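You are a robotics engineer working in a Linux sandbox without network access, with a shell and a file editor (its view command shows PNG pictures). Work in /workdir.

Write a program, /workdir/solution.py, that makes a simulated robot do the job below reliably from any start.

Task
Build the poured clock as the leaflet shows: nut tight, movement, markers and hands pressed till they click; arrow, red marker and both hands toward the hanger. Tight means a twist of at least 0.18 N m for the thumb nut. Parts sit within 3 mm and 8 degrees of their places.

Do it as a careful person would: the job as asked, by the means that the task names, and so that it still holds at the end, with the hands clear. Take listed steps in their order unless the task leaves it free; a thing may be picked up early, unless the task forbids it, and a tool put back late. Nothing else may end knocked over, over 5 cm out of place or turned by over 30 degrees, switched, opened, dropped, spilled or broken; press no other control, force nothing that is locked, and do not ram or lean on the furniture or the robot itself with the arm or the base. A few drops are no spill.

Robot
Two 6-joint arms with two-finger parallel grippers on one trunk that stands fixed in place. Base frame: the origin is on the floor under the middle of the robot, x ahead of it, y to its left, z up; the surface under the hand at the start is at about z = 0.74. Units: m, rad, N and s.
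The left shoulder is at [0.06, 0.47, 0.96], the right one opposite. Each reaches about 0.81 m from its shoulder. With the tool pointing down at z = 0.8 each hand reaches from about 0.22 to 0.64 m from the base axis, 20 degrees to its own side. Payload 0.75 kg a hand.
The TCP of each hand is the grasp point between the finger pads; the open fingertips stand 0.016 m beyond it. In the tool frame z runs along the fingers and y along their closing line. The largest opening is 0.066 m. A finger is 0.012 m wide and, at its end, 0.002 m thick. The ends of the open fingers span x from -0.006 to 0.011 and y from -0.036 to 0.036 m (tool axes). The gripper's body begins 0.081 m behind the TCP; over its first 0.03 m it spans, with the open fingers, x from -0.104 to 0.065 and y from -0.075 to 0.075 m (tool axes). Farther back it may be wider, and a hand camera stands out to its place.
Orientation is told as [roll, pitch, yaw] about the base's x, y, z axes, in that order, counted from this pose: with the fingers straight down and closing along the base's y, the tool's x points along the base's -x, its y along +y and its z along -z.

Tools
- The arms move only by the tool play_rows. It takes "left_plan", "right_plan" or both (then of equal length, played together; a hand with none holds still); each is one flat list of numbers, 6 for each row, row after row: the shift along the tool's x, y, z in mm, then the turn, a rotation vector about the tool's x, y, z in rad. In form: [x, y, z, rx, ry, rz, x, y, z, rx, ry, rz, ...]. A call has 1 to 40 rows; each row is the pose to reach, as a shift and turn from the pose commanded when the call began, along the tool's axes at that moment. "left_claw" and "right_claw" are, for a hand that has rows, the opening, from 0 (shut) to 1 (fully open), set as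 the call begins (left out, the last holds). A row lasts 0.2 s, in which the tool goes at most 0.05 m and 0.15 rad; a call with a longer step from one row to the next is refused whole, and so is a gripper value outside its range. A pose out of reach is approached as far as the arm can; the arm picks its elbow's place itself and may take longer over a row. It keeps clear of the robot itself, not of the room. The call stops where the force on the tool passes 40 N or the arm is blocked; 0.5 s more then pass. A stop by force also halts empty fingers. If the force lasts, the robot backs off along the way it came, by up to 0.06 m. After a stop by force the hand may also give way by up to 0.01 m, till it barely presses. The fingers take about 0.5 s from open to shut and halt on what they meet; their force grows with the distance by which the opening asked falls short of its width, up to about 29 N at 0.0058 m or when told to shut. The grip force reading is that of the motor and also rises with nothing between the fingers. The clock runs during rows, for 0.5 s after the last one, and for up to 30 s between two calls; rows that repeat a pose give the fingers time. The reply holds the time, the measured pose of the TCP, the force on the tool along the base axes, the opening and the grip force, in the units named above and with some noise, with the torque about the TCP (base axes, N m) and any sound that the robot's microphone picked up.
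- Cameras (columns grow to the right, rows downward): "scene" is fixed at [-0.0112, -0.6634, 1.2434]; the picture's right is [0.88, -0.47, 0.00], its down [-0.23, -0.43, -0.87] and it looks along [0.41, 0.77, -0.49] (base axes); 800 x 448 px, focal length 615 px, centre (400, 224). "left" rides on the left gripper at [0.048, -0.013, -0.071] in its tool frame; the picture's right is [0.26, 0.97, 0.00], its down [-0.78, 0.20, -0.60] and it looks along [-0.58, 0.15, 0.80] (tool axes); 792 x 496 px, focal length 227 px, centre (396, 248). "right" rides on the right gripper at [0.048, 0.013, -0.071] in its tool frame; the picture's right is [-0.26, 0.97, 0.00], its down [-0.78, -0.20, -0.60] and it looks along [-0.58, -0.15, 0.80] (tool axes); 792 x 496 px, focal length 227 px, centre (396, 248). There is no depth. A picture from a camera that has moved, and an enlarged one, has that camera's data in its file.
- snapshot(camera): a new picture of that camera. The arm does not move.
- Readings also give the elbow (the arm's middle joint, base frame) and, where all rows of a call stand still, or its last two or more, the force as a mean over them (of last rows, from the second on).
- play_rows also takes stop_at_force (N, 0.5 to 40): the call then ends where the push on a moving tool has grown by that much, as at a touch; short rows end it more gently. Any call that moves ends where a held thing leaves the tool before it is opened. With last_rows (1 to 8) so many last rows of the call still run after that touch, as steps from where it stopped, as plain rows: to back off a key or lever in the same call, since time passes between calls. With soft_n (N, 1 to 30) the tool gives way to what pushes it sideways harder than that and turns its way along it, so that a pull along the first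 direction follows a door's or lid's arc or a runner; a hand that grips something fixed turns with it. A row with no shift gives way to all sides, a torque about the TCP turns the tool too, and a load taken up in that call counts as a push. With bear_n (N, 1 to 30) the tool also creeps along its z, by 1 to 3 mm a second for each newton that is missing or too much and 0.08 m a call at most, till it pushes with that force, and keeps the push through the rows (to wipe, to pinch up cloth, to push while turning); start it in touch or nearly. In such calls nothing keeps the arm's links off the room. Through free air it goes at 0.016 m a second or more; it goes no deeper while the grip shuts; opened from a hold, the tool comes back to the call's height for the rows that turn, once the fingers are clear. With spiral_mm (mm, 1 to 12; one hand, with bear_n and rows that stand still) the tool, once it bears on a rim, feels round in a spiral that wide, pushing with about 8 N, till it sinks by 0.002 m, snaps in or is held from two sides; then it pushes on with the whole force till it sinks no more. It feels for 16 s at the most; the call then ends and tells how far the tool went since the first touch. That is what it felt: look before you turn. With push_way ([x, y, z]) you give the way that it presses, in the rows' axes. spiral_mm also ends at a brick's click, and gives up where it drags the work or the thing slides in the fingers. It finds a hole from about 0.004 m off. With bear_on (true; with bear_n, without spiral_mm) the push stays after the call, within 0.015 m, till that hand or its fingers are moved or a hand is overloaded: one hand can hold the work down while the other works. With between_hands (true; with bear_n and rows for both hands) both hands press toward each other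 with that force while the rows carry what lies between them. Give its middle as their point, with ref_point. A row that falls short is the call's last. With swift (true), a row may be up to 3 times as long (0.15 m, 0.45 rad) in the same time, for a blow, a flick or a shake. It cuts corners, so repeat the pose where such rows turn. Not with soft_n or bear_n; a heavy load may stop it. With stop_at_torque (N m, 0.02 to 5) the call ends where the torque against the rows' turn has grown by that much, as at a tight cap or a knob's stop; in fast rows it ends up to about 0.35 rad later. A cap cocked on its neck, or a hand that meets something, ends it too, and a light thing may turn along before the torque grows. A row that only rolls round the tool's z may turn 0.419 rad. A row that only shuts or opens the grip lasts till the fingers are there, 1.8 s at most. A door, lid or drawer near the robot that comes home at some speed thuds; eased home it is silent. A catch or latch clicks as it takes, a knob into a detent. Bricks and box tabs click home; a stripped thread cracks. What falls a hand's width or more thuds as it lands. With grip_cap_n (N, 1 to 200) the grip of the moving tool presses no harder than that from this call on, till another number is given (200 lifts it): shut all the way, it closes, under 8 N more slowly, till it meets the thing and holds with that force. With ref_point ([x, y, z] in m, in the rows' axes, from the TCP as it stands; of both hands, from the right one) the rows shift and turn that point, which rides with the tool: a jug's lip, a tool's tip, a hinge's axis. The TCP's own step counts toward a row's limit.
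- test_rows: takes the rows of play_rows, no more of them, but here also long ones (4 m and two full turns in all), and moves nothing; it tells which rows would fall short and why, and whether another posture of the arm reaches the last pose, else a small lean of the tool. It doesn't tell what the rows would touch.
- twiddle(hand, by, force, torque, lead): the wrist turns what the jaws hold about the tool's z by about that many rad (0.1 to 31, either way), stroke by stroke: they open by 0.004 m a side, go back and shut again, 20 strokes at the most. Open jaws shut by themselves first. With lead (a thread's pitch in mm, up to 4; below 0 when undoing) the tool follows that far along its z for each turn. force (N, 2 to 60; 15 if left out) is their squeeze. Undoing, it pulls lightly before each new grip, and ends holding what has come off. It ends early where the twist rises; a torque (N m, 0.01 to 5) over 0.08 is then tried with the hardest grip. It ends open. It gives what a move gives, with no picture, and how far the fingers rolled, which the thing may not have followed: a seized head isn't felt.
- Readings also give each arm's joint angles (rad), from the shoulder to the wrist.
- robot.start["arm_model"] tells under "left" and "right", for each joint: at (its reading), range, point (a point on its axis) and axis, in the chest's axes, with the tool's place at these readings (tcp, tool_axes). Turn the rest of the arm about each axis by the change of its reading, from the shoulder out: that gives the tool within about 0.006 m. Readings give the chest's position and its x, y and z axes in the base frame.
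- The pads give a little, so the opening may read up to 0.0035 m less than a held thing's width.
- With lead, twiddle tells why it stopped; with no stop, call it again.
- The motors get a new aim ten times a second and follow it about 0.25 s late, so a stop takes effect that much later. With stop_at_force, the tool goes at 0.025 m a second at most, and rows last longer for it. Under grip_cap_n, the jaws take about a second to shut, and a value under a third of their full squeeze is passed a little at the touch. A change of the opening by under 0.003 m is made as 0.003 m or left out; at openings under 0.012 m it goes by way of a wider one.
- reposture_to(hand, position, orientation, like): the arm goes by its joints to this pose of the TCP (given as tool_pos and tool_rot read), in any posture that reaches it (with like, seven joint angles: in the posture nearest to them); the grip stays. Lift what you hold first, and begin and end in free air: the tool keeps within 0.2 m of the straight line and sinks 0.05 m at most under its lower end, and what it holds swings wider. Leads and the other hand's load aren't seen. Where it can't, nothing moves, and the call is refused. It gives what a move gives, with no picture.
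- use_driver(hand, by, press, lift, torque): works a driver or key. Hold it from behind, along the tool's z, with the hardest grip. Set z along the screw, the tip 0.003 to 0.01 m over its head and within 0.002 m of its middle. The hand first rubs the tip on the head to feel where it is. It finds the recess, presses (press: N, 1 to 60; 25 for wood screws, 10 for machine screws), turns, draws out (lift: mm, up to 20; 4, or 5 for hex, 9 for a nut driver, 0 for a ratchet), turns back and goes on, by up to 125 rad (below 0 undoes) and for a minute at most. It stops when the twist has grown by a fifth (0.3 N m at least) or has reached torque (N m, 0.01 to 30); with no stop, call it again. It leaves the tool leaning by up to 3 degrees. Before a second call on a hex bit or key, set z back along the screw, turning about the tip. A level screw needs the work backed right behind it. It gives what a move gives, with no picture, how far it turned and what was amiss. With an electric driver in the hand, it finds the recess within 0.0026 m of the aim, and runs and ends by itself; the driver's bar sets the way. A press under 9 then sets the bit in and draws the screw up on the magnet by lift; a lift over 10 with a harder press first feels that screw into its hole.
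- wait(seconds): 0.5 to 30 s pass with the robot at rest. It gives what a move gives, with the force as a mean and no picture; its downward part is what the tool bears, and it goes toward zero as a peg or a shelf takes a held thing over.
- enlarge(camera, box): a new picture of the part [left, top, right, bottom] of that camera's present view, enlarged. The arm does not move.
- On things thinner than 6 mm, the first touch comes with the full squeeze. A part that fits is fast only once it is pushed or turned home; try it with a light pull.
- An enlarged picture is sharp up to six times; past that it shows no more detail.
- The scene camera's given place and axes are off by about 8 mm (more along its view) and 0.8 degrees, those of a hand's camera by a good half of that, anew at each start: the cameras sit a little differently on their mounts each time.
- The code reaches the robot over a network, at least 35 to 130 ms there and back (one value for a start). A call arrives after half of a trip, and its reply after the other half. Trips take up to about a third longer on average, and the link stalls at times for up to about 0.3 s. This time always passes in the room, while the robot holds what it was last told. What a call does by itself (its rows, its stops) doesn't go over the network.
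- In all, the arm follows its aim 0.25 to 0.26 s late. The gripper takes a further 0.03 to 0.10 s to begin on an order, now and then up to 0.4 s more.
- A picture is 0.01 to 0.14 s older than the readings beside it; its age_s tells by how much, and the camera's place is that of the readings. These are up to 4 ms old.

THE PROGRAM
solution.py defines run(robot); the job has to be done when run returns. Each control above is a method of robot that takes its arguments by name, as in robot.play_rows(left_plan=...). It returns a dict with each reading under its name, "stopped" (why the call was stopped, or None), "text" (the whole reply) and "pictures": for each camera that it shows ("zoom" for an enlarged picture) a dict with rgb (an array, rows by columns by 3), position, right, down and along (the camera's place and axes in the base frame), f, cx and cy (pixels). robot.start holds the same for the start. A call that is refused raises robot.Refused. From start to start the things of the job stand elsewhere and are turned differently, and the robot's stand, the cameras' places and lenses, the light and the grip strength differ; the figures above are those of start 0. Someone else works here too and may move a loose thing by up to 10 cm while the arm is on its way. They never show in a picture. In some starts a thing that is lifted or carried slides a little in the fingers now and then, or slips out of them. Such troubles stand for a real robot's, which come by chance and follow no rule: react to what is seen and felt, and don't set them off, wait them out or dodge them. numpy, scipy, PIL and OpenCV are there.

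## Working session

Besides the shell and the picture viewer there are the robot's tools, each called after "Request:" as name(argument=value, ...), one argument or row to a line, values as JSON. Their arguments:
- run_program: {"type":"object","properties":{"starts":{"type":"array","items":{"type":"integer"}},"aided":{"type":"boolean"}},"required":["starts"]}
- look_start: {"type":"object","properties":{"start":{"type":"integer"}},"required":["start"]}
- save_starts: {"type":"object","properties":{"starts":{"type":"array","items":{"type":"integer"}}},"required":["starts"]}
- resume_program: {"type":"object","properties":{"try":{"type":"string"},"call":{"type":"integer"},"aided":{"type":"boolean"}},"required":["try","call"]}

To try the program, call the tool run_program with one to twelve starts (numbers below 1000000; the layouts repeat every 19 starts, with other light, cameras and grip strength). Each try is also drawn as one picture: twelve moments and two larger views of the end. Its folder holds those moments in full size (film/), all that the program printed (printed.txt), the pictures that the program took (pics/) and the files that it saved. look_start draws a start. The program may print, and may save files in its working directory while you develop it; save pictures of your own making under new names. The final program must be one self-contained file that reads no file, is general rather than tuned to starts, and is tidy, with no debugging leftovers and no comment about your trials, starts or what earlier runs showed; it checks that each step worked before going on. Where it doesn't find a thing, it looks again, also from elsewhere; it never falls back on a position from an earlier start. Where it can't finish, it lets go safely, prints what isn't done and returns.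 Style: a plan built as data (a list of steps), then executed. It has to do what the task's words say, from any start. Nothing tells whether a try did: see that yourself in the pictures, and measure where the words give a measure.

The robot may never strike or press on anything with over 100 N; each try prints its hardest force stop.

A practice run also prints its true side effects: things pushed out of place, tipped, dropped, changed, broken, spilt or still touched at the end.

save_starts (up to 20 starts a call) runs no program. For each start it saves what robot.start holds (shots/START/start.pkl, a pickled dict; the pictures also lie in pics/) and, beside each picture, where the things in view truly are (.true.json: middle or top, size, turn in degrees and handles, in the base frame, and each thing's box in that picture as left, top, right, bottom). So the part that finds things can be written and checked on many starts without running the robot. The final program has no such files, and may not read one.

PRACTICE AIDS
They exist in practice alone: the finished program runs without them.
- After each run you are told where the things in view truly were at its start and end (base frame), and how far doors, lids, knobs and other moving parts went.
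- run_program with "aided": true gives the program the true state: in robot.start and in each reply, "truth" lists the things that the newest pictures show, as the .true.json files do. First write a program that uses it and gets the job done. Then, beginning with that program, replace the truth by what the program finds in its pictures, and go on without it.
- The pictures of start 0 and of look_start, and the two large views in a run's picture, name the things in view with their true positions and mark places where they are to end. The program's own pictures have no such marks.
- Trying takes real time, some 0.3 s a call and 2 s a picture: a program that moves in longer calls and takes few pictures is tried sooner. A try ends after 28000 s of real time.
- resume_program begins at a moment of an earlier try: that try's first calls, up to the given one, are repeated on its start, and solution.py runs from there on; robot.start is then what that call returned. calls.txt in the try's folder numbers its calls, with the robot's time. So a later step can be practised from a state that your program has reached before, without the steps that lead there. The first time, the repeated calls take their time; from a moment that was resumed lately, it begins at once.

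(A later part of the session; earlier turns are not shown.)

View /workdir/pics/m.png

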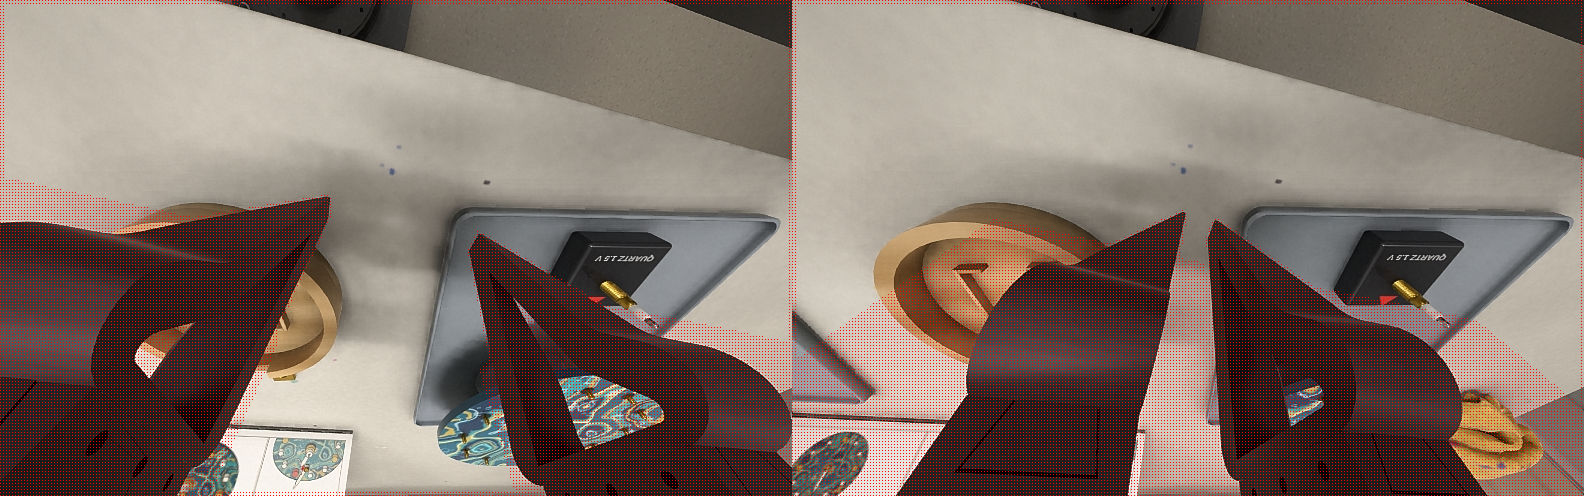

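```bash
cd /workdir && ls -la . src dev runs && wc -l src/*.py
```

```text
.:
total 96
drwxr-xr-x  8 agent agent 4096 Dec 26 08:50 .
drwxr-xr-x 22 root  root  4096 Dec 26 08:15 ..
-rw-r--r--  1 agent agent  540 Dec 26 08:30 an1.py
-rw-r--r--  1 agent agent 1419 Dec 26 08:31 an2.py
-rw-r--r--  1 agent agent 2951 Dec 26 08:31 an3.py
-rw-r--r--  1 agent agent 1706 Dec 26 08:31 an4.py
-rw-r--r--  1 agent agent  513 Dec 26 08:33 an5.py
-rw-r--r--  1 agent agent 4222 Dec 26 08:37 an6.py
-rw-r--r--  1 agent agent 1614 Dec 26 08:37 an6b.py
-rw-r--r--  1 agent agent  412 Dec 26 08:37 an6c.py
-rw-r--r--  1 agent agent 1235 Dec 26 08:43 an7.py
drwxr-xr-x  2 agent agent 4096 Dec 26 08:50 dev
-rw-r--r--  1 agent agent  558 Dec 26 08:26 mont.py
drwxr-xr-x  2 agent agent 4096 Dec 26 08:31 pics
drwxr-xr-x 10 agent agent 4096 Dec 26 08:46 runs
drwxr-xr-x 21 agent agent 4096 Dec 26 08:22 shots
-rw-r--r--  1 agent agent 4552 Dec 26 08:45 solution.py
drwxr-xr-x  2 agent agent 4096 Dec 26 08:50 src
drwxr-xr-x  3 agent agent 4096 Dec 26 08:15 start0
-rw-r--r--  1 agent agent 1074 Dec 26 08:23 survey.py
-rw-r--r--  1 agent agent  543 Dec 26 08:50 t1.py

dev:
total 44
drwxr-xr-x 2 agent agent 4096 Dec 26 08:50 .
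drwxr-xr-x 8 agent agent 4096 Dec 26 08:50 ..
-rw-r--r-- 1 agent agent 3296 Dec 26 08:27 base.py
-rw-r--r-- 1 agent agent 1101 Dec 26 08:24 e1.py
-rw-r--r-- 1 agent agent 1324 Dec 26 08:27 e2.py
-rw-r--r-- 1 agent agent  861 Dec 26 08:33 e3.py
-rw-r--r-- 1 agent agent 1966 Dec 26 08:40 e4.py
-rw-r--r-- 1 agent agent  774 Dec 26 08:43 e5.py
-rw-r--r-- 1 agent agent 1256 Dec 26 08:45 e6.py
-rw-r--r-- 1 agent agent 1100 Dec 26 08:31 off.py
-rw-r--r-- 1 agent agent 1834 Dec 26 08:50 viz.py

runs:
total 40
drwxr-xr-x 10 agent agent 4096 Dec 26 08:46 .
drwxr-xr-x  8 agent agent 4096 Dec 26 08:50 ..
drwxr-xr-x  4 agent agent 4096 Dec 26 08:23 002_start0
drwxr-xr-x  4 agent agent 4096 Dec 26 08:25 003_start0
drwxr-xr-x  4 agent agent 4096 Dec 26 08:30 004_start0
drwxr-xr-x  4 agent agent 4096 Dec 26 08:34 005_start0
drwxr-xr-x  4 agent agent 4096 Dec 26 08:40 006_start0
drwxr-xr-x  4 agent agent 4096 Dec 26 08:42 007_start0
drwxr-xr-x  4 agent agent 4096 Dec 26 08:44 008_start0
drwxr-xr-x  4 agent agent 4096 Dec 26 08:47 009_start0

src:
total 44
drwxr-xr-x 2 agent agent  4096 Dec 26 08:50 .
drwxr-xr-x 8 agent agent  4096 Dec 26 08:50 ..
-rw-r--r-- 1 agent agent  2390 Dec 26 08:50 a_geom.py
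-rw-r--r-- 1 agent agent 13191 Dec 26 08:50 c_view.py
-rw-r--r-- 1 agent agent 12633 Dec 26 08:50 e_arm.py
  107 src/a_geom.py
  279 src/c_view.py
  250 src/e_arm.py
  636 total
```

```bash
cd /workdir && cat src/a_geom.py src/c_view.py
```

```text
"""Builds the poured clock with two soft arms, guided by the cameras on the hands."""
import cv2
import numpy as np
from scipy.spatial.transform import Rotation

MM = 0.001
DEG = np.pi / 180
UP = np.array([0.0, 0.0, 1.0])
TOOL_DOWN = np.diag([-1.0, 1.0, -1.0])


class Trouble(Exception):
    """Something did not go as it should; the step may be tried again."""


# ---------------------------------------------------------------- geometry

def turn(vector):
    return cv2.Rodrigues(np.asarray(vector, float))[0]


def turn_z(angle):
    return turn([0.0, 0.0, angle])


def turn_of(matrix):
    return Rotation.from_matrix(matrix).as_rotvec()


def frame(rotation=np.eye(3), place=(0.0, 0.0, 0.0)):
    pose = np.eye(4)
    pose[:3, :3], pose[:3, 3] = rotation, place
    return pose


def inverse(pose):
    return frame(pose[:3, :3].T, -pose[:3, :3].T @ pose[:3, 3])


def apply(pose, points):
    return np.asarray(points) @ pose[:3, :3].T + pose[:3, 3]


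def shifted(pose, shift):
    return frame(pose[:3, :3], pose[:3, 3] + shift)


def raised(pose, height):
    return shifted(pose, height * UP)


def nudged(pose, step):
    """The pose after a shift and a turn about its own origin, both along the outer axes."""
    return frame(turn(step[3:]) @ pose[:3, :3], pose[:3, 3] + step[:3])


def gap(pose, goal):
    """The step that nudges pose into goal."""
    return np.r_[goal[:3, 3] - pose[:3, 3], turn_of(goal[:3, :3] @ pose[:3, :3].T)]


def heading(pose):
    return np.arctan2(pose[1, 0], pose[0, 0])


def tilt(pose):
    return np.arccos(np.clip(pose[2, 2], -1, 1))


def level(place, angle=0.0):
    return frame(turn_z(angle), place)


def levelled(pose, height):
    return level([pose[0, 3], pose[1, 3], height], heading(pose))


def wrap(angle):
    return (angle + np.pi) % (2 * np.pi) - np.pi


def bearing(vector):
    return np.arctan2(vector[1], vector[0])


def way(angle):
    return np.array([np.cos(angle), np.sin(angle), 0.0])


def length(vector):
    return np.linalg.norm(vector, axis=-1)


def cross_matrix(v):
    return np.array([[0, -v[2], v[1]], [v[2], 0, -v[0]], [-v[1], v[0], 0]])


def lever(offset):
    """Maps a shift and turn at one point to the shift and turn at a point offset from it."""
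    matrix = np.eye(6)
    matrix[:3, 3:] = -cross_matrix(offset)
    return matrix


def in_axes(rotation):
    return np.kron(np.eye(2), rotation)


# ---------------------------------------------------------------- pictures and outline fitting

TIP = 16 * MM
PAD_MIDDLE = 2.7 * MM
# Each finger as convex blocks. A row (a, b, c, d) means a * x + b * out + c * back <= d, with
# out counted outward from the pad's end and back counted from the fingertip, in mm.
FINGER_BLOCKS = [
    np.array([[1, 0, -0.204, 7.7], [-1, 0, -0.359, 2.2], [0, -1, 0.099, 0], [0, 1, -0.427, 1.6],
              [0, 0, -1, 0], [0, 0, 1, 66]]),
    np.array([[1, 0, 0, 33], [-1, 0, 0, 26], [0, -1, 0, -4.5], [0, 1, 0, 28],
              [1, 0, -0.85, -21], [0, 0, -1, -44], [0, 0, 1, 85]]),
]


def sample(image, pixels):
    pixels = np.asarray(pixels, np.float32)
    if pixels.ndim == 2:
        return sample(image, pixels[None])[0]
    return cv2.remap(image, pixels[..., 0], pixels[..., 1], cv2.INTER_LINEAR, borderMode=cv2.BORDER_REPLICATE)


def behind_fingers(eye, points, opening, margin):
    """Which points (tool frame) the fingers hide from the eye."""
    hidden = np.zeros(len(points), bool)
    for side in (1, -1):
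        start, ends = (np.stack([p[..., 0], side * p[..., 1] - opening / 2, TIP - p[..., 2]], -1) / MM
                       for p in (eye, points))
        for block in FINGER_BLOCKS:
            rate = (ends - start) @ block[:, :3].T
            room = block[:, 3] + margin / MM - block[:, :3] @ start
            meet = room / np.where(np.abs(rate) < 1e-9, 1e-9, rate)
            enter = np.where(rate < 0, meet, 0).max(1)
            leave = np.where(rate >= 0, meet, 1).min(1)
            hidden |= enter < np.minimum(leave, 1)
    return hidden


class View:
    """A picture from a hand's camera, with the arm's state when it was taken."""

    def __init__(self, picture, arm):
        self.arm, self.joints, self.opening = arm, arm.joints.copy(), arm.opening
        self.rgb = np.ascontiguousarray(picture["rgb"])
        self.image = cv2.GaussianBlur(self.rgb.astype(np.float32), (0, 0), 0.7)
        self.focal = picture["f"]
        self.centre = np.array([picture["cx"], picture["cy"]]) - 0.5
        self.size = np.array(self.rgb.shape[1::-1])

    @property
    def tool(self):
        return self.arm.tool_at(self.joints)

    @property
    def pose(self):
        return self.tool @ self.arm.mount

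    def pixels(self, points):
        """Where points given in the camera's frame fall in the picture."""
        return points[..., :2] / np.maximum(points[..., 2:], 1e-4) * self.focal + self.centre

    def project(self, points):
        return self.pixels(apply(inverse(self.pose), points))

    def rays(self, pixels):
        flat = (np.asarray(pixels, float) - self.centre) / self.focal
        return np.concatenate([flat, np.ones_like(flat[..., :1])], -1)

    def on_plane(self, pixels, height):
        pose = self.pose
        rays = self.rays(pixels) @ pose[:3, :3].T
        return pose[:3, 3] + rays * (height - pose[2, 3]) / np.minimum(rays[..., 2:], -1e-3)

    def shows(self, points, margin=0.7 * MM, border=4):
        """Which points (camera's frame) are in the picture and clear of the fingers."""
        pixels = self.pixels(points)
        inside = (points[:, 2] > 0.01) & ((pixels > border) & (pixels < self.size - 1 - border)).all(1)
        mount = self.arm.mount
        return inside & ~behind_fingers(mount[:3, 3], apply(mount, points), self.opening, margin)

    def scan(self, pixels, normals, reach):
        """Colours along the normals, and the offsets (pixels) they belong to."""
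        offsets = np.arange(-np.ceil(reach) - 2, np.ceil(reach) + 2.1, 0.5)
        return offsets, sample(self.image, pixels[:, None] + offsets[None, :, None] * normals[:, None])

    def edges(self, pixels, normals, reach, tones):
        """Offset and strength of the likeliest edge along each normal.

        A tone is a colour direction in which the inside exceeds the outside; zero means any change."""
        offsets, colours = self.scan(pixels, normals, reach)
        colours = np.log(colours + 25)
        change = colours[:, :-4] - colours[:, 4:]
        mean = change.mean(2, keepdims=True)
        free = np.sqrt(mean[..., 0] ** 2 + 2 * ((change - mean) ** 2).sum(2))
        strength = np.where(tones.any(1)[:, None], (change * tones[:, None]).sum(2), free)
        strength *= np.sqrt(np.exp(colours[:, 2:-2]).mean(2) / 150)
        offsets = offsets[2:-2]
        peak = (strength[:, 1:-1] >= strength[:, :-2]) & (strength[:, 1:-1] >= strength[:, 2:])
        merit = np.where(peak, np.sqrt(np.maximum(strength[:, 1:-1], 0)), 0)
        best = (merit * np.exp(-0.5 * (offsets[1:-1] / reach) ** 2)).argmax(1) + 1
        rows = np.arange(len(best))
        before, at, after = (strength[rows, best + k] for k in (-1, 0, 1))
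        fine = np.clip(0.25 * (before - after) / np.minimum(before - 2 * at + after, -1e-6), -0.25, 0.25)
        return offsets[best] + fine, np.where(peak[rows, best - 1], at, 0)


ANY = np.zeros(3)
LIGHT = np.ones(3) / 3
DARK = -LIGHT
WARM = np.array([0.7, 0.3, -1.0])
RED = np.array([1.0, -0.5, -0.5])
COOL = np.array([-1.0, 0.3, 0.7])


class Piece:
    """A convex piece of a thing. A solid one hides the pieces listed before it."""

    def __init__(self, corners, tone=ANY, solid=True, marks=40, keep=None):
        self.corners = np.array(corners, float) * MM
        self.tone, self.solid, self.marks, self.keep = tone, solid, marks, keep

    def outline(self, view, pose):
        """Marks on the outline (thing's frame), their outward normals and the outline itself (picture)."""
        pixels = view.pixels(apply(pose, self.corners))
        order = cv2.convexHull(pixels.astype(np.float32), clockwise=False, returnPoints=False).ravel()
        loop, corners = pixels[order], self.corners[order]
        sides = np.roll(loop, -1, 0) - loop
        spans = np.maximum(length(sides), 1e-9)
        run = np.r_[0, np.cumsum(spans)]
        along = (np.arange(self.marks) + 0.5) / max(self.marks, 1) * run[-1]
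        k = np.clip(np.searchsorted(run, along) - 1, 0, len(loop) - 1)
        share = ((along - run[k]) / spans[k])[:, None]
        points = corners[k] + share * (np.roll(corners, -1, 0) - corners)[k]
        return points, np.c_[sides[k, 1], -sides[k, 0]] / spans[k, None], loop


def outside_by(loop, pixels):
    """About how far the pixels lie outside a convex outline (negative inside)."""
    sides = np.roll(loop, -1, 0) - loop
    real = length(sides) > 1e-3
    normals = np.c_[sides[real, 1], -sides[real, 0]] / length(sides[real])[:, None]
    return ((pixels[:, None] - loop[real]) * normals).sum(2).max(1)


def marks_of(view, shape, pose, covers=()):
    """The visible marks of a shape whose pose in the camera's frame is given."""
    marks = []
    covers = [(loop, 2.0) for loop in covers]
    for piece in reversed(shape):
        points, normals, loop = piece.outline(view, pose)
        if len(points):
            seen = apply(pose, points)
            keep = view.shows(seen)
            if piece.keep:
                keep &= piece.keep(points / MM, inverse(pose)[:3, 3] / MM)
            for cover, margin in covers:
                keep &= outside_by(cover, view.pixels(seen)) > margin
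            marks.append((points[keep], normals[keep], np.tile(piece.tone, (keep.sum(), 1))))
        if piece.solid:
            covers.append((loop, 1.0))
    return [np.vstack(column) for column in zip(*marks)]


def loops_of(view, shape, pose):
    """The outlines of a thing's solid pieces, for use as covers."""
    return [piece.outline(view, pose)[2] for piece in shape if piece.solid]


def pixel_rates(view, pose, points):
    """How the points' pixels change with a nudge of the pose (camera's frame)."""
    seen = apply(pose, points)
    x, y, z = seen.T
    rates = view.focal / z[:, None, None] * np.stack([np.c_[z / z, 0 * z, -x / z], np.c_[0 * z, z / z, -y / z]], 1)
    return np.concatenate([rates, np.cross((seen - pose[:3, 3])[:, None], rates)], 2)


def belief(spread, axes=np.eye(3)):
    """Information matrix for standard deviations (mm, then degrees) along the given axes."""
    turned = in_axes(axes)
    return turned @ np.diag(1 / (np.array(spread) * np.repeat([MM, DEG], 3)) ** 2) @ turned.T


class Sighting:
    """A thing as found in a view: its pose in the camera's frame, how sure and how well it fits."""

    def __init__(self, view, local, information, quality, count):
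        self.view, self.local, self.information = view, local, information
        self.quality, self.count = quality, count

    @property
    def pose(self):
        return self.view.pose @ self.local

    @property
    def in_hand(self):
        return self.view.arm.mount @ self.local


def fit_outline(view, shape, start, expected, prior, slack, covers=()):
    """Moves a shape (camera's frame) till its outline lies on the picture's edges."""
    pose, data = start, np.zeros((6, 6))
    reach = max(slack * view.focal / max(start[2, 3], 0.03), 2.0)
    least = max(1.5, 0.25 * MM * view.focal / max(start[2, 3], 0.03))
    for last_round in range(-8, 1):
        points, normals, tones = marks_of(view, shape, pose, covers)
        if len(points) < 8:
            return Sighting(view, pose, data, 0.0, 0)
        pixels = view.pixels(apply(pose, points))
        offsets, strength = view.edges(pixels, normals, reach, tones)
        found = pixels + offsets[:, None] * normals
        trust = np.clip((strength - 0.02) / 0.1, 0, 1)
        for _ in range(3):
            miss = ((found - view.pixels(apply(pose, points))) * normals).sum(1)
            rates = (pixel_rates(view, pose, points) * normals[:, :, None]).sum(1)
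            weight = trust / (1 + (miss / (0.4 * reach)) ** 2) ** 2 / (0.5 * reach) ** 2
            data = rates.T @ (rates * weight[:, None])
            pose = nudged(pose, np.linalg.solve(data + prior, rates.T @ (weight * miss) + prior @ gap(pose, expected)))
        if reach <= least and last_round > -5:
            break
        reach = max(reach * 0.6, least)
    good = (np.abs(miss) < 0.6 * least) & (strength > 0.04)
    return Sighting(view, pose, data, good.mean(), int(good.sum()))


def fit_placed(view, shape, guess, spread, slack, covers=()):
    """Fits a thing whose place in the room is roughly known; spread is along the room's axes."""
    camera = view.pose
    local = inverse(camera) @ guess
    return fit_outline(view, shape, local, local, belief(spread, camera[:3, :3].T), slack, covers)


def finger_marks(opening, eye):
    """Points on the fingers' outlines (tool frame), their edges' directions, and points inside."""
    marks = []
    for side in (1, -1):
        near, far, outer = (np.array([x * MM, side * (opening / 2 + out * MM), TIP])
                            for x, out in ((7.7, 0), (-2.2, 0), (7.7, 1.6)))
        lines = [(outer, 0.03 * np.array([0.204, side * 0.427, -1]), 14), (near, outer - near, 2)]
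        if side * (eye[1] - near[1]) > 0.099 * (TIP - eye[2]):
            lines.append((near, 0.03 * np.array([0.204, side * 0.099, -1]), 14))
        else:
            lines += [(near, far - near, 8), (far, 0.03 * np.array([-0.359, side * 0.099, -1]), 14)]
        for start, span, count in lines:
            for share in (np.arange(count) + 0.7) / (count + 0.4):
                marks.append((start + share * span, span, (0.002, side * (opening / 2 + 0.005), 0)))
    return [np.array(column) for column in zip(*marks)]


def find_mount(view, nominal):
    """The camera's true pose on the gripper, from the outlines of the open fingers."""
    points, spans, inner = finger_marks(view.opening, nominal[:3, 3])

    def in_picture(pose):
        pixels = view.pixels(apply(pose, points))
        along = view.pixels(apply(pose, points + 0.01 * spans)) - pixels
        normals = np.c_[along[:, 1], -along[:, 0]] / length(along)[:, None]
        return pixels, normals * np.sign(((pixels - view.pixels(apply(pose, inner))) * normals).sum(1))[:, None]

    def contrast(pose):
        pixels, normals = in_picture(pose)
        return (sample(shade, pixels + 4 * normals) - sample(shade, pixels - 4 * normals)).sum()

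    shade = cv2.GaussianBlur(np.clip(view.image.max(2), 70, 130), (0, 0), 1.5)
    expected = inverse(nominal)
    pose = max((inverse(shifted(nominal, shift)) for shift in np.mgrid[-14:15:2, -14:15:2, -16:17:4].reshape(3, -1).T * MM),
               key=contrast)
    prior = belief([4, 4, 4, 0.3, 0.3, 0.3])
    for reach in (6, 4, 3, 2, 2):
        pixels, normals = in_picture(pose)
        offsets, strength = view.edges(pixels, normals, reach, np.tile(DARK, (len(pixels), 1)))
        found = pixels + offsets[:, None] * normals
        for _ in range(4):
            miss = ((found - view.pixels(apply(pose, points))) * normals).sum(1)
            rates = (pixel_rates(view, pose, points) * normals[:, :, None]).sum(1)
            weight = (strength > 0.15) / (1 + (miss / (0.25 * reach)) ** 2) ** 2 / (0.2 * reach) ** 2
            pose = nudged(pose, np.linalg.solve(rates.T @ (rates * weight[:, None]) + prior,
                                                rates.T @ (weight * miss) + prior @ gap(pose, expected)))
    return inverse(pose), ((np.abs(miss) < 0.6) & (strength > 0.15)).mean()
```

```bash
cd /workdir && cat src/e_arm.py dev/viz.py mont.py
```

```text
# ---------------------------------------------------------------- the arms

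MOVING = [0, 1, 3, 4, 5, 6]


class Chain:
    """The kinematics that the robot states for one arm."""

    def __init__(self, model, chest):
        self.zero = np.array(model["at"])[MOVING]
        self.limits = np.array(model["range"])[MOVING]
        self.points = apply(chest, np.array(model["point"])[MOVING])
        axes = np.array(model["axis"])[MOVING] @ chest[:3, :3].T
        self.axes = axes / length(axes)[:, None]
        self.end = chest @ frame(Rotation.from_matrix(np.array(model["tool_axes"]).T).as_matrix(), model["tcp"])

    def forward(self, joints):
        """The tool's pose and its rates of change with the joints."""
        pose, axes, points = np.eye(4), [], []
        for axis, point, angle in zip(self.axes, self.points, joints - self.zero):
            axes.append(pose[:3, :3] @ axis)
            points.append(pose[:3, :3] @ point + pose[:3, 3])
            rotation = turn(axis * angle)
            pose = pose @ frame(rotation, point - rotation @ point)
        pose = pose @ self.end
        return pose, np.hstack([np.cross(axes, pose[:3, 3] - np.array(points)), axes]).T

    def solve(self, goal, joints):
        """Joint angles near the given ones that bring the tool to goal, and whether they do."""
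        joints = joints.copy()
        for _ in range(40):
            pose, rates = self.forward(joints)
            miss = gap(pose, goal)
            if np.abs(miss).max() < 1e-5:
                return joints, True
            step = np.linalg.solve(rates.T @ rates + 1e-5 * np.eye(6), rates.T @ miss)
            joints += step * min(1.0, 0.4 / np.abs(step).max())
            joints[2] = max(joints[2], 0.05)
        return joints, False


def read_pose(reply, side):
    rotation = Rotation.from_euler("xyz", reply[side + "_tool_rot"]).as_matrix() @ TOOL_DOWN
    return frame(rotation, reply[side + "_tool_pos"])


def picture_pose(picture):
    axes = np.array([picture["right"], picture["down"], picture["along"]]).T
    return frame(Rotation.from_matrix(axes).as_matrix(), picture["position"])


class Arm:
    """One arm: its self-calibration, its friction model and its moves, all in true room coordinates."""

    FULL_OPENING = 0.066
    # Spread of the unknowns: joint offsets, shift of the arm, play between flange and fingers.
    ERROR_SPREAD = np.array([0.02] * 3 + [0.07] * 3 + [0.008] * 3 + [0.0007] * 3 + [0.005] * 3)

    def __init__(self, robot, side, link):
        start = robot.start
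        self.side, self.link = side, link
        self.chain = Chain(start["arm_model"][side], frame(np.array(start["chest axes"]).T, start["chest position"]))
        self.shoulder = self.chain.points[1]
        self.errors = np.zeros(15)
        self.sightings = []
        self.take_reading(start)
        self.mount = inverse(read_pose(start, side)) @ picture_pose(start["pictures"][side])
        self.nominal_mount = self.mount
        self.focal = start["pictures"][side]["f"]
        self.picture_size = np.array(start["pictures"][side]["rgb"].shape[1::-1])
        self.command = None
        self.bias = np.array([0, -20, -8, 0, 0, 0]) * 0.001
        self.band = np.array([5, 13, 9, 3.5, 2.5, 5]) * 0.001
        self.drift = np.zeros(6)

    def take_reading(self, reply):
        self.joints = self.chain.solve(read_pose(reply, self.side), np.array(reply[self.side + "_joint angles"])[MOVING])[0]
        self.opening = reply[self.side + "_width"]
        self.force = np.array(reply[self.side + "_force"])

    # ----- true kinematics

    def tool_at(self, joints):
        pose = self.chain.forward(joints + self.errors[:6])[0]
        return shifted(pose, self.errors[6:9]) @ nudged(np.eye(4), self.errors[9:])

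    @property
    def tool(self):
        return self.tool_at(self.joints)

    def joints_for(self, tool, near):
        flange = shifted(tool @ inverse(nudged(np.eye(4), self.errors[9:])), -self.errors[6:9])
        joints, solved = self.chain.solve(flange, near + self.errors[:6])
        return joints - self.errors[:6], solved

    def posture(self, tool):
        """Joint angles for a tool pose with the elbow up, or None if it is out of comfortable reach."""
        wrist = tool[:3, 3] - 0.2 * tool[:3, 2] - self.shoulder
        if not 0.17 < length(wrist) < 0.592:
            return None
        hand = np.sign(self.chain.axes[0, 2])
        swing = bearing(self.chain.points[4] - self.shoulder)
        seed = np.array([self.chain.zero[0] + hand * wrap(bearing(wrist) - swing), 0.4, 1.5, 0.0, 1.2, 0.0])
        seed[5] = gap(self.tool_at(seed), tool)[3:] @ self.chain.forward(seed)[1][3:, 5]
        joints, solved = self.joints_for(tool, seed)
        joints[5] = wrap(joints[5])
        inside = (joints > self.chain.limits[:, 0] + 0.15).all() and (joints < self.chain.limits[:, 1] - 0.15).all()
        return joints if solved and inside and joints[4] > 0.2 else None

    def learn(self, sighting, height, name):
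        """Refines the calibration with a level thing at a known height; one name means one place."""
        self.sightings.append((sighting, height, name))
        names = sorted({entry[2] for entry in self.sightings})
        places = [levelled(s.pose, h) for s, h, _ in (next(e for e in self.sightings if e[2] == n) for n in names)]
        for _ in range(4):
            size = 15 + 3 * len(names)
            normal = np.diag(np.r_[self.ERROR_SPREAD ** -2.0, np.ones(size - 15)])
            pull = np.r_[-self.errors / self.ERROR_SPREAD ** 2, np.zeros(size - 15)]
            for seen, _, label in self.sightings:
                k = names.index(label)
                flange, joint_rates = self.chain.forward(seen.view.joints + self.errors[:6])
                tool = seen.view.tool
                camera = tool @ self.mount
                pose = camera @ seen.local
                from_tool = lever(pose[:3, 3] - tool[:3, 3])
                rates = np.zeros((6, size))
                rates[:, :15] = np.hstack([from_tool @ joint_rates, np.eye(6)[:, :3], from_tool @ in_axes(flange[:3, :3])])
                rates[[0, 1, 5], 15 + 3 * k + np.arange(3)] = -1
                axes = in_axes(camera[:3, :3])
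                doubt = (axes @ np.linalg.inv(seen.information + belief([50] * 6)) @ axes.T
                         + from_tool @ np.linalg.inv(belief([0.4, 0.4, 0.4, 0.15, 0.15, 0.15])) @ from_tool.T)
                miss = gap(pose, places[k])
                weight = np.linalg.inv(doubt)
                if len(self.sightings) > 5:
                    weight /= np.sqrt(1 + miss @ weight @ miss / 20)
                normal += rates.T @ weight @ rates
                pull += rates.T @ weight @ miss
            step = np.linalg.solve(normal, pull)
            self.errors = self.errors + step[:15]
            places = [nudged(p, np.array([x, y, 0, 0, 0, a])) for p, (x, y, a) in zip(places, step[15:].reshape(-1, 3))]

    # ----- pictures

    def look(self, at=None, radius=None):
        """A picture; given a point and a radius, one enlarged around them."""
        if at is not None:
            seen = apply(inverse(self.tool @ self.mount), at)
            half = max(radius * self.focal * length(seen) / max(seen[2], 0.02) ** 2, self.picture_size[1] / 12)
            half = half * self.picture_size / self.picture_size[1]
            if seen[2] > 0.02 and half[0] < 0.42 * self.picture_size[0]:
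                middle = np.clip(seen[:2] / seen[2] * self.focal + self.picture_size / 2, half, self.picture_size - half)
                box = [int(round(v)) for v in (*(middle - half), *(middle + half))]
                return View(self.link("enlarge", camera=self.side, box=box)["pictures"]["zoom"], self)
        return View(self.link("snapshot", camera=self.side)["pictures"][self.side], self)

    # ----- moves

    def anchor(self):
        """Gives the arm an absolute command, so that the commanded pose is known again."""
        pose = self.chain.forward(self.joints + self.bias)[0]
        self.link("reposture_to", hand=self.side, position=pose[:3, 3].tolist(),
                  orientation=Rotation.from_matrix(pose[:3, :3] @ TOOL_DOWN).as_euler("xyz").tolist())
        self.command, self.drift = pose, np.zeros(6)

    def play(self, commands, opening=None, **options):
        """Plays commanded poses as rows; after a stop the commanded pose is no longer known."""
        for first in range(0, len(commands), 40):
            rows, start = [], self.command
            for pose in commands[first:first + 40]:
                step = in_axes(start[:3, :3].T) @ gap(start, pose)
                rows += [*(step[:3] / MM), *step[3:]]
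            arguments = {self.side + "_plan": [float(v) for v in rows], **options}
            if opening is not None:
                arguments[self.side + "_claw"] = float(np.clip(opening / self.FULL_OPENING, 0, 1))
            reply = self.link("play_rows", **arguments)
            self.command = pose
            if reply["stopped"]:
                self.command = None
                break
        return reply

    def commands_for(self, path):
        """Commanded poses that drag the joints along a path in spite of gravity and friction."""
        commands, at, before = [], self.joints.copy(), self.command
        aim = self.chain.solve(self.command, self.joints)[0]
        for joints in path:
            moves = np.abs(joints - at) > 0.0008
            same_way = moves & (np.sign(joints - at) == self.drift) & (np.abs(joints - at) < 0.012)
            self.drift = np.where(moves, np.sign(joints - at), self.drift)
            aim = np.where(same_way, aim + joints - at, np.where(moves, joints + self.bias + self.drift * self.band, aim))
            at = np.where(moves, joints, at)
            pose = self.chain.forward(aim)[0]
            step = gap(before, pose)
            count = int(max(length(step[:3]) / 0.049, length(step[3:]) / 0.148)) + 1
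            commands += [nudged(before, step * (k + 1) / count) for k in range(count)]
            before = pose
        return commands, aim

    def path_through(self, goals, pace):
        """Joint angles, one set per row, along straight lines through the goals."""
        path, pose, joints = [], self.tool, self.joints
        for goal in goals:
            step = gap(pose, goal)
            end = self.posture(goal)
            roll = 0.0
            if end is not None and length(step[3:]) > 1.0:
                roll = end[5] - joints[5]
                roll *= np.sign(self.chain.forward(joints)[1][3:, 5] @ pose[:3, 2])
                step = gap(pose, goal @ frame(turn_z(-roll)))
            count = int(max(length(step[:3]) / pace, (length(step[3:]) + abs(roll)) / 0.125)) + 1
            for share in np.arange(1, count + 1) / count:
                joints, solved = self.joints_for(nudged(pose, step * share) @ frame(turn_z(roll * share)), joints)
                if not solved:
                    raise Trouble(f"the {self.side} arm does not reach that far")
                path.append(joints)
            pose = goal
        return path

    def move(self, *goals, pace=0.04, opening=None, free=True, **options):
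        """Moves the tool along straight lines; pace is the longest step of a row."""
        if self.command is None:
            self.anchor()
        before = self.joints
        path = self.path_through(goals, pace)
        commands, aim = self.commands_for(path)
        if pace > 0.02 and len(path) > 2:
            commands.append(commands[-1])
        reply = self.play(commands, opening, **options)
        if reply["stopped"]:
            raise Trouble(reply["stopped"])
        if free:
            moved = (self.joints - before) * self.drift > 0.003 if len(path) < 3 else np.abs(path[-1] - path[-3]) > 0.004
            surprise = np.where(moved, np.clip(aim - self.joints - self.bias - self.drift * self.band, -0.015, 0.015), 0)
            self.bias += 0.55 * surprise
            self.band = np.maximum(self.band + 0.06 * surprise * self.drift, 0.001)
        return reply

    def settle(self, goal, tolerance=0.8 * MM, tries=4, point=(0.0, 0.0, TIP)):
        """Corrects the pose till a point of the tool is where the goal wants it."""
        for _ in range(tries):
            if length(apply(self.tool, point) - apply(goal, point)) < tolerance and length(gap(self.tool, goal)[3:]) < 1.2 * DEG:
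                return
            self.move(goal, pace=0.015)

    def grip(self, opening, rows=1, **options):
        if self.command is None:
            self.anchor()
        return self.play([self.command] * rows, opening, **options)

import sys,json,pickle,glob
from PIL import Image, ImageDraw
for _f in sorted(glob.glob('/workdir/src/*.py')): exec(compile(open(_f).read(),_f,'exec'))
np.set_printoptions(precision=4,suppress=True,linewidth=170)
class FakeRobot:
    def __init__(s,n): s.start=pickle.load(open(f'/workdir/shots/{n}/start.pkl','rb'))
def load(f):
    f=f.replace('.png','').replace('.json','')
    j=json.load(open(f+'.json')); p={k:(np.array(v) if isinstance(v,list) else v) for k,v in j.items()}
    p['rgb']=np.array(Image.open(f+'.png').convert('RGB')); return p
def fview(arm,f,opening=0.0661):
    p=load(f); t=picture_pose(p)@inverse(arm.nominal_mount); e=arm.errors; arm.errors=np.zeros(15); q=arm.posture(t); arm.errors=e
    arm.joints=q if q is not None else arm.chain.solve(t,arm.joints)[0]; arm.opening=opening; return View(p,arm)
def draw(view,items=(),mask=False,sc=1):
    im=view.rgb.copy()
    if mask:
        g=np.mgrid[0:view.size[0]:3,0:view.size[1]:3].reshape(2,-1).T; h=~view.shows(view.rays(g)*0.3)
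        im[g[h,1],g[h,0]]=(255,0,0)
    im=cv2.resize(im,None,fx=sc,fy=sc,interpolation=cv2.INTER_CUBIC)
    for shape,local,*col in items:
        P,N,_=marks_of(view,shape,local)
        for u in (view.pixels(apply(local,P))+.5)*sc-.5: cv2.circle(im,(int(u[0]*8),int(u[1]*8)),8,col[0] if col else (255,0,255),-1,cv2.LINE_AA,3)
    return im
def sheet(ims,cols=2,sc=1,out='/workdir/pics/m.png',labels=None):
    ims=[Image.fromarray(i) for i in ims]; w=int(max(i.width for i in ims)*sc); h=int(max(i.height for i in ims)*sc)
    W=Image.new('RGB',(cols*w,((len(ims)+cols-1)//cols)*h))
    for k,i in enumerate(ims):
        i=i.resize((int(i.width*sc),int(i.height*sc)),Image.LANCZOS)
        if labels: ImageDraw.Draw(i).text((3,3),str(labels[k]),fill=(255,0,255))
        W.paste(i,((k%cols)*w,(k//cols)*h))
    W.save(out)
import sys
from PIL import Image, ImageDraw
# mont.py out cols scale files...
out,cols,sc=sys.argv[1],int(sys.argv[2]),float(sys.argv[3]); fs=sys.argv[4:]
ims=[Image.open(f).convert('RGB') for f in fs]
w=int(max(i.width for i in ims)*sc); h=int(max(i.height for i in ims)*sc)
W=Image.new('RGB',(cols*w,((len(ims)+cols-1)//cols)*h))
for k,(i,f) in enumerate(zip(ims,fs)):
    i=i.resize((int(i.width*sc),int(i.height*sc)),Image.LANCZOS); d=ImageDraw.Draw(i); d.text((3,3),f.split('/')[-1],fill=(255,0,255))
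    W.paste(i,((k%cols)*w,(k//cols)*h))
W.save(out)
```

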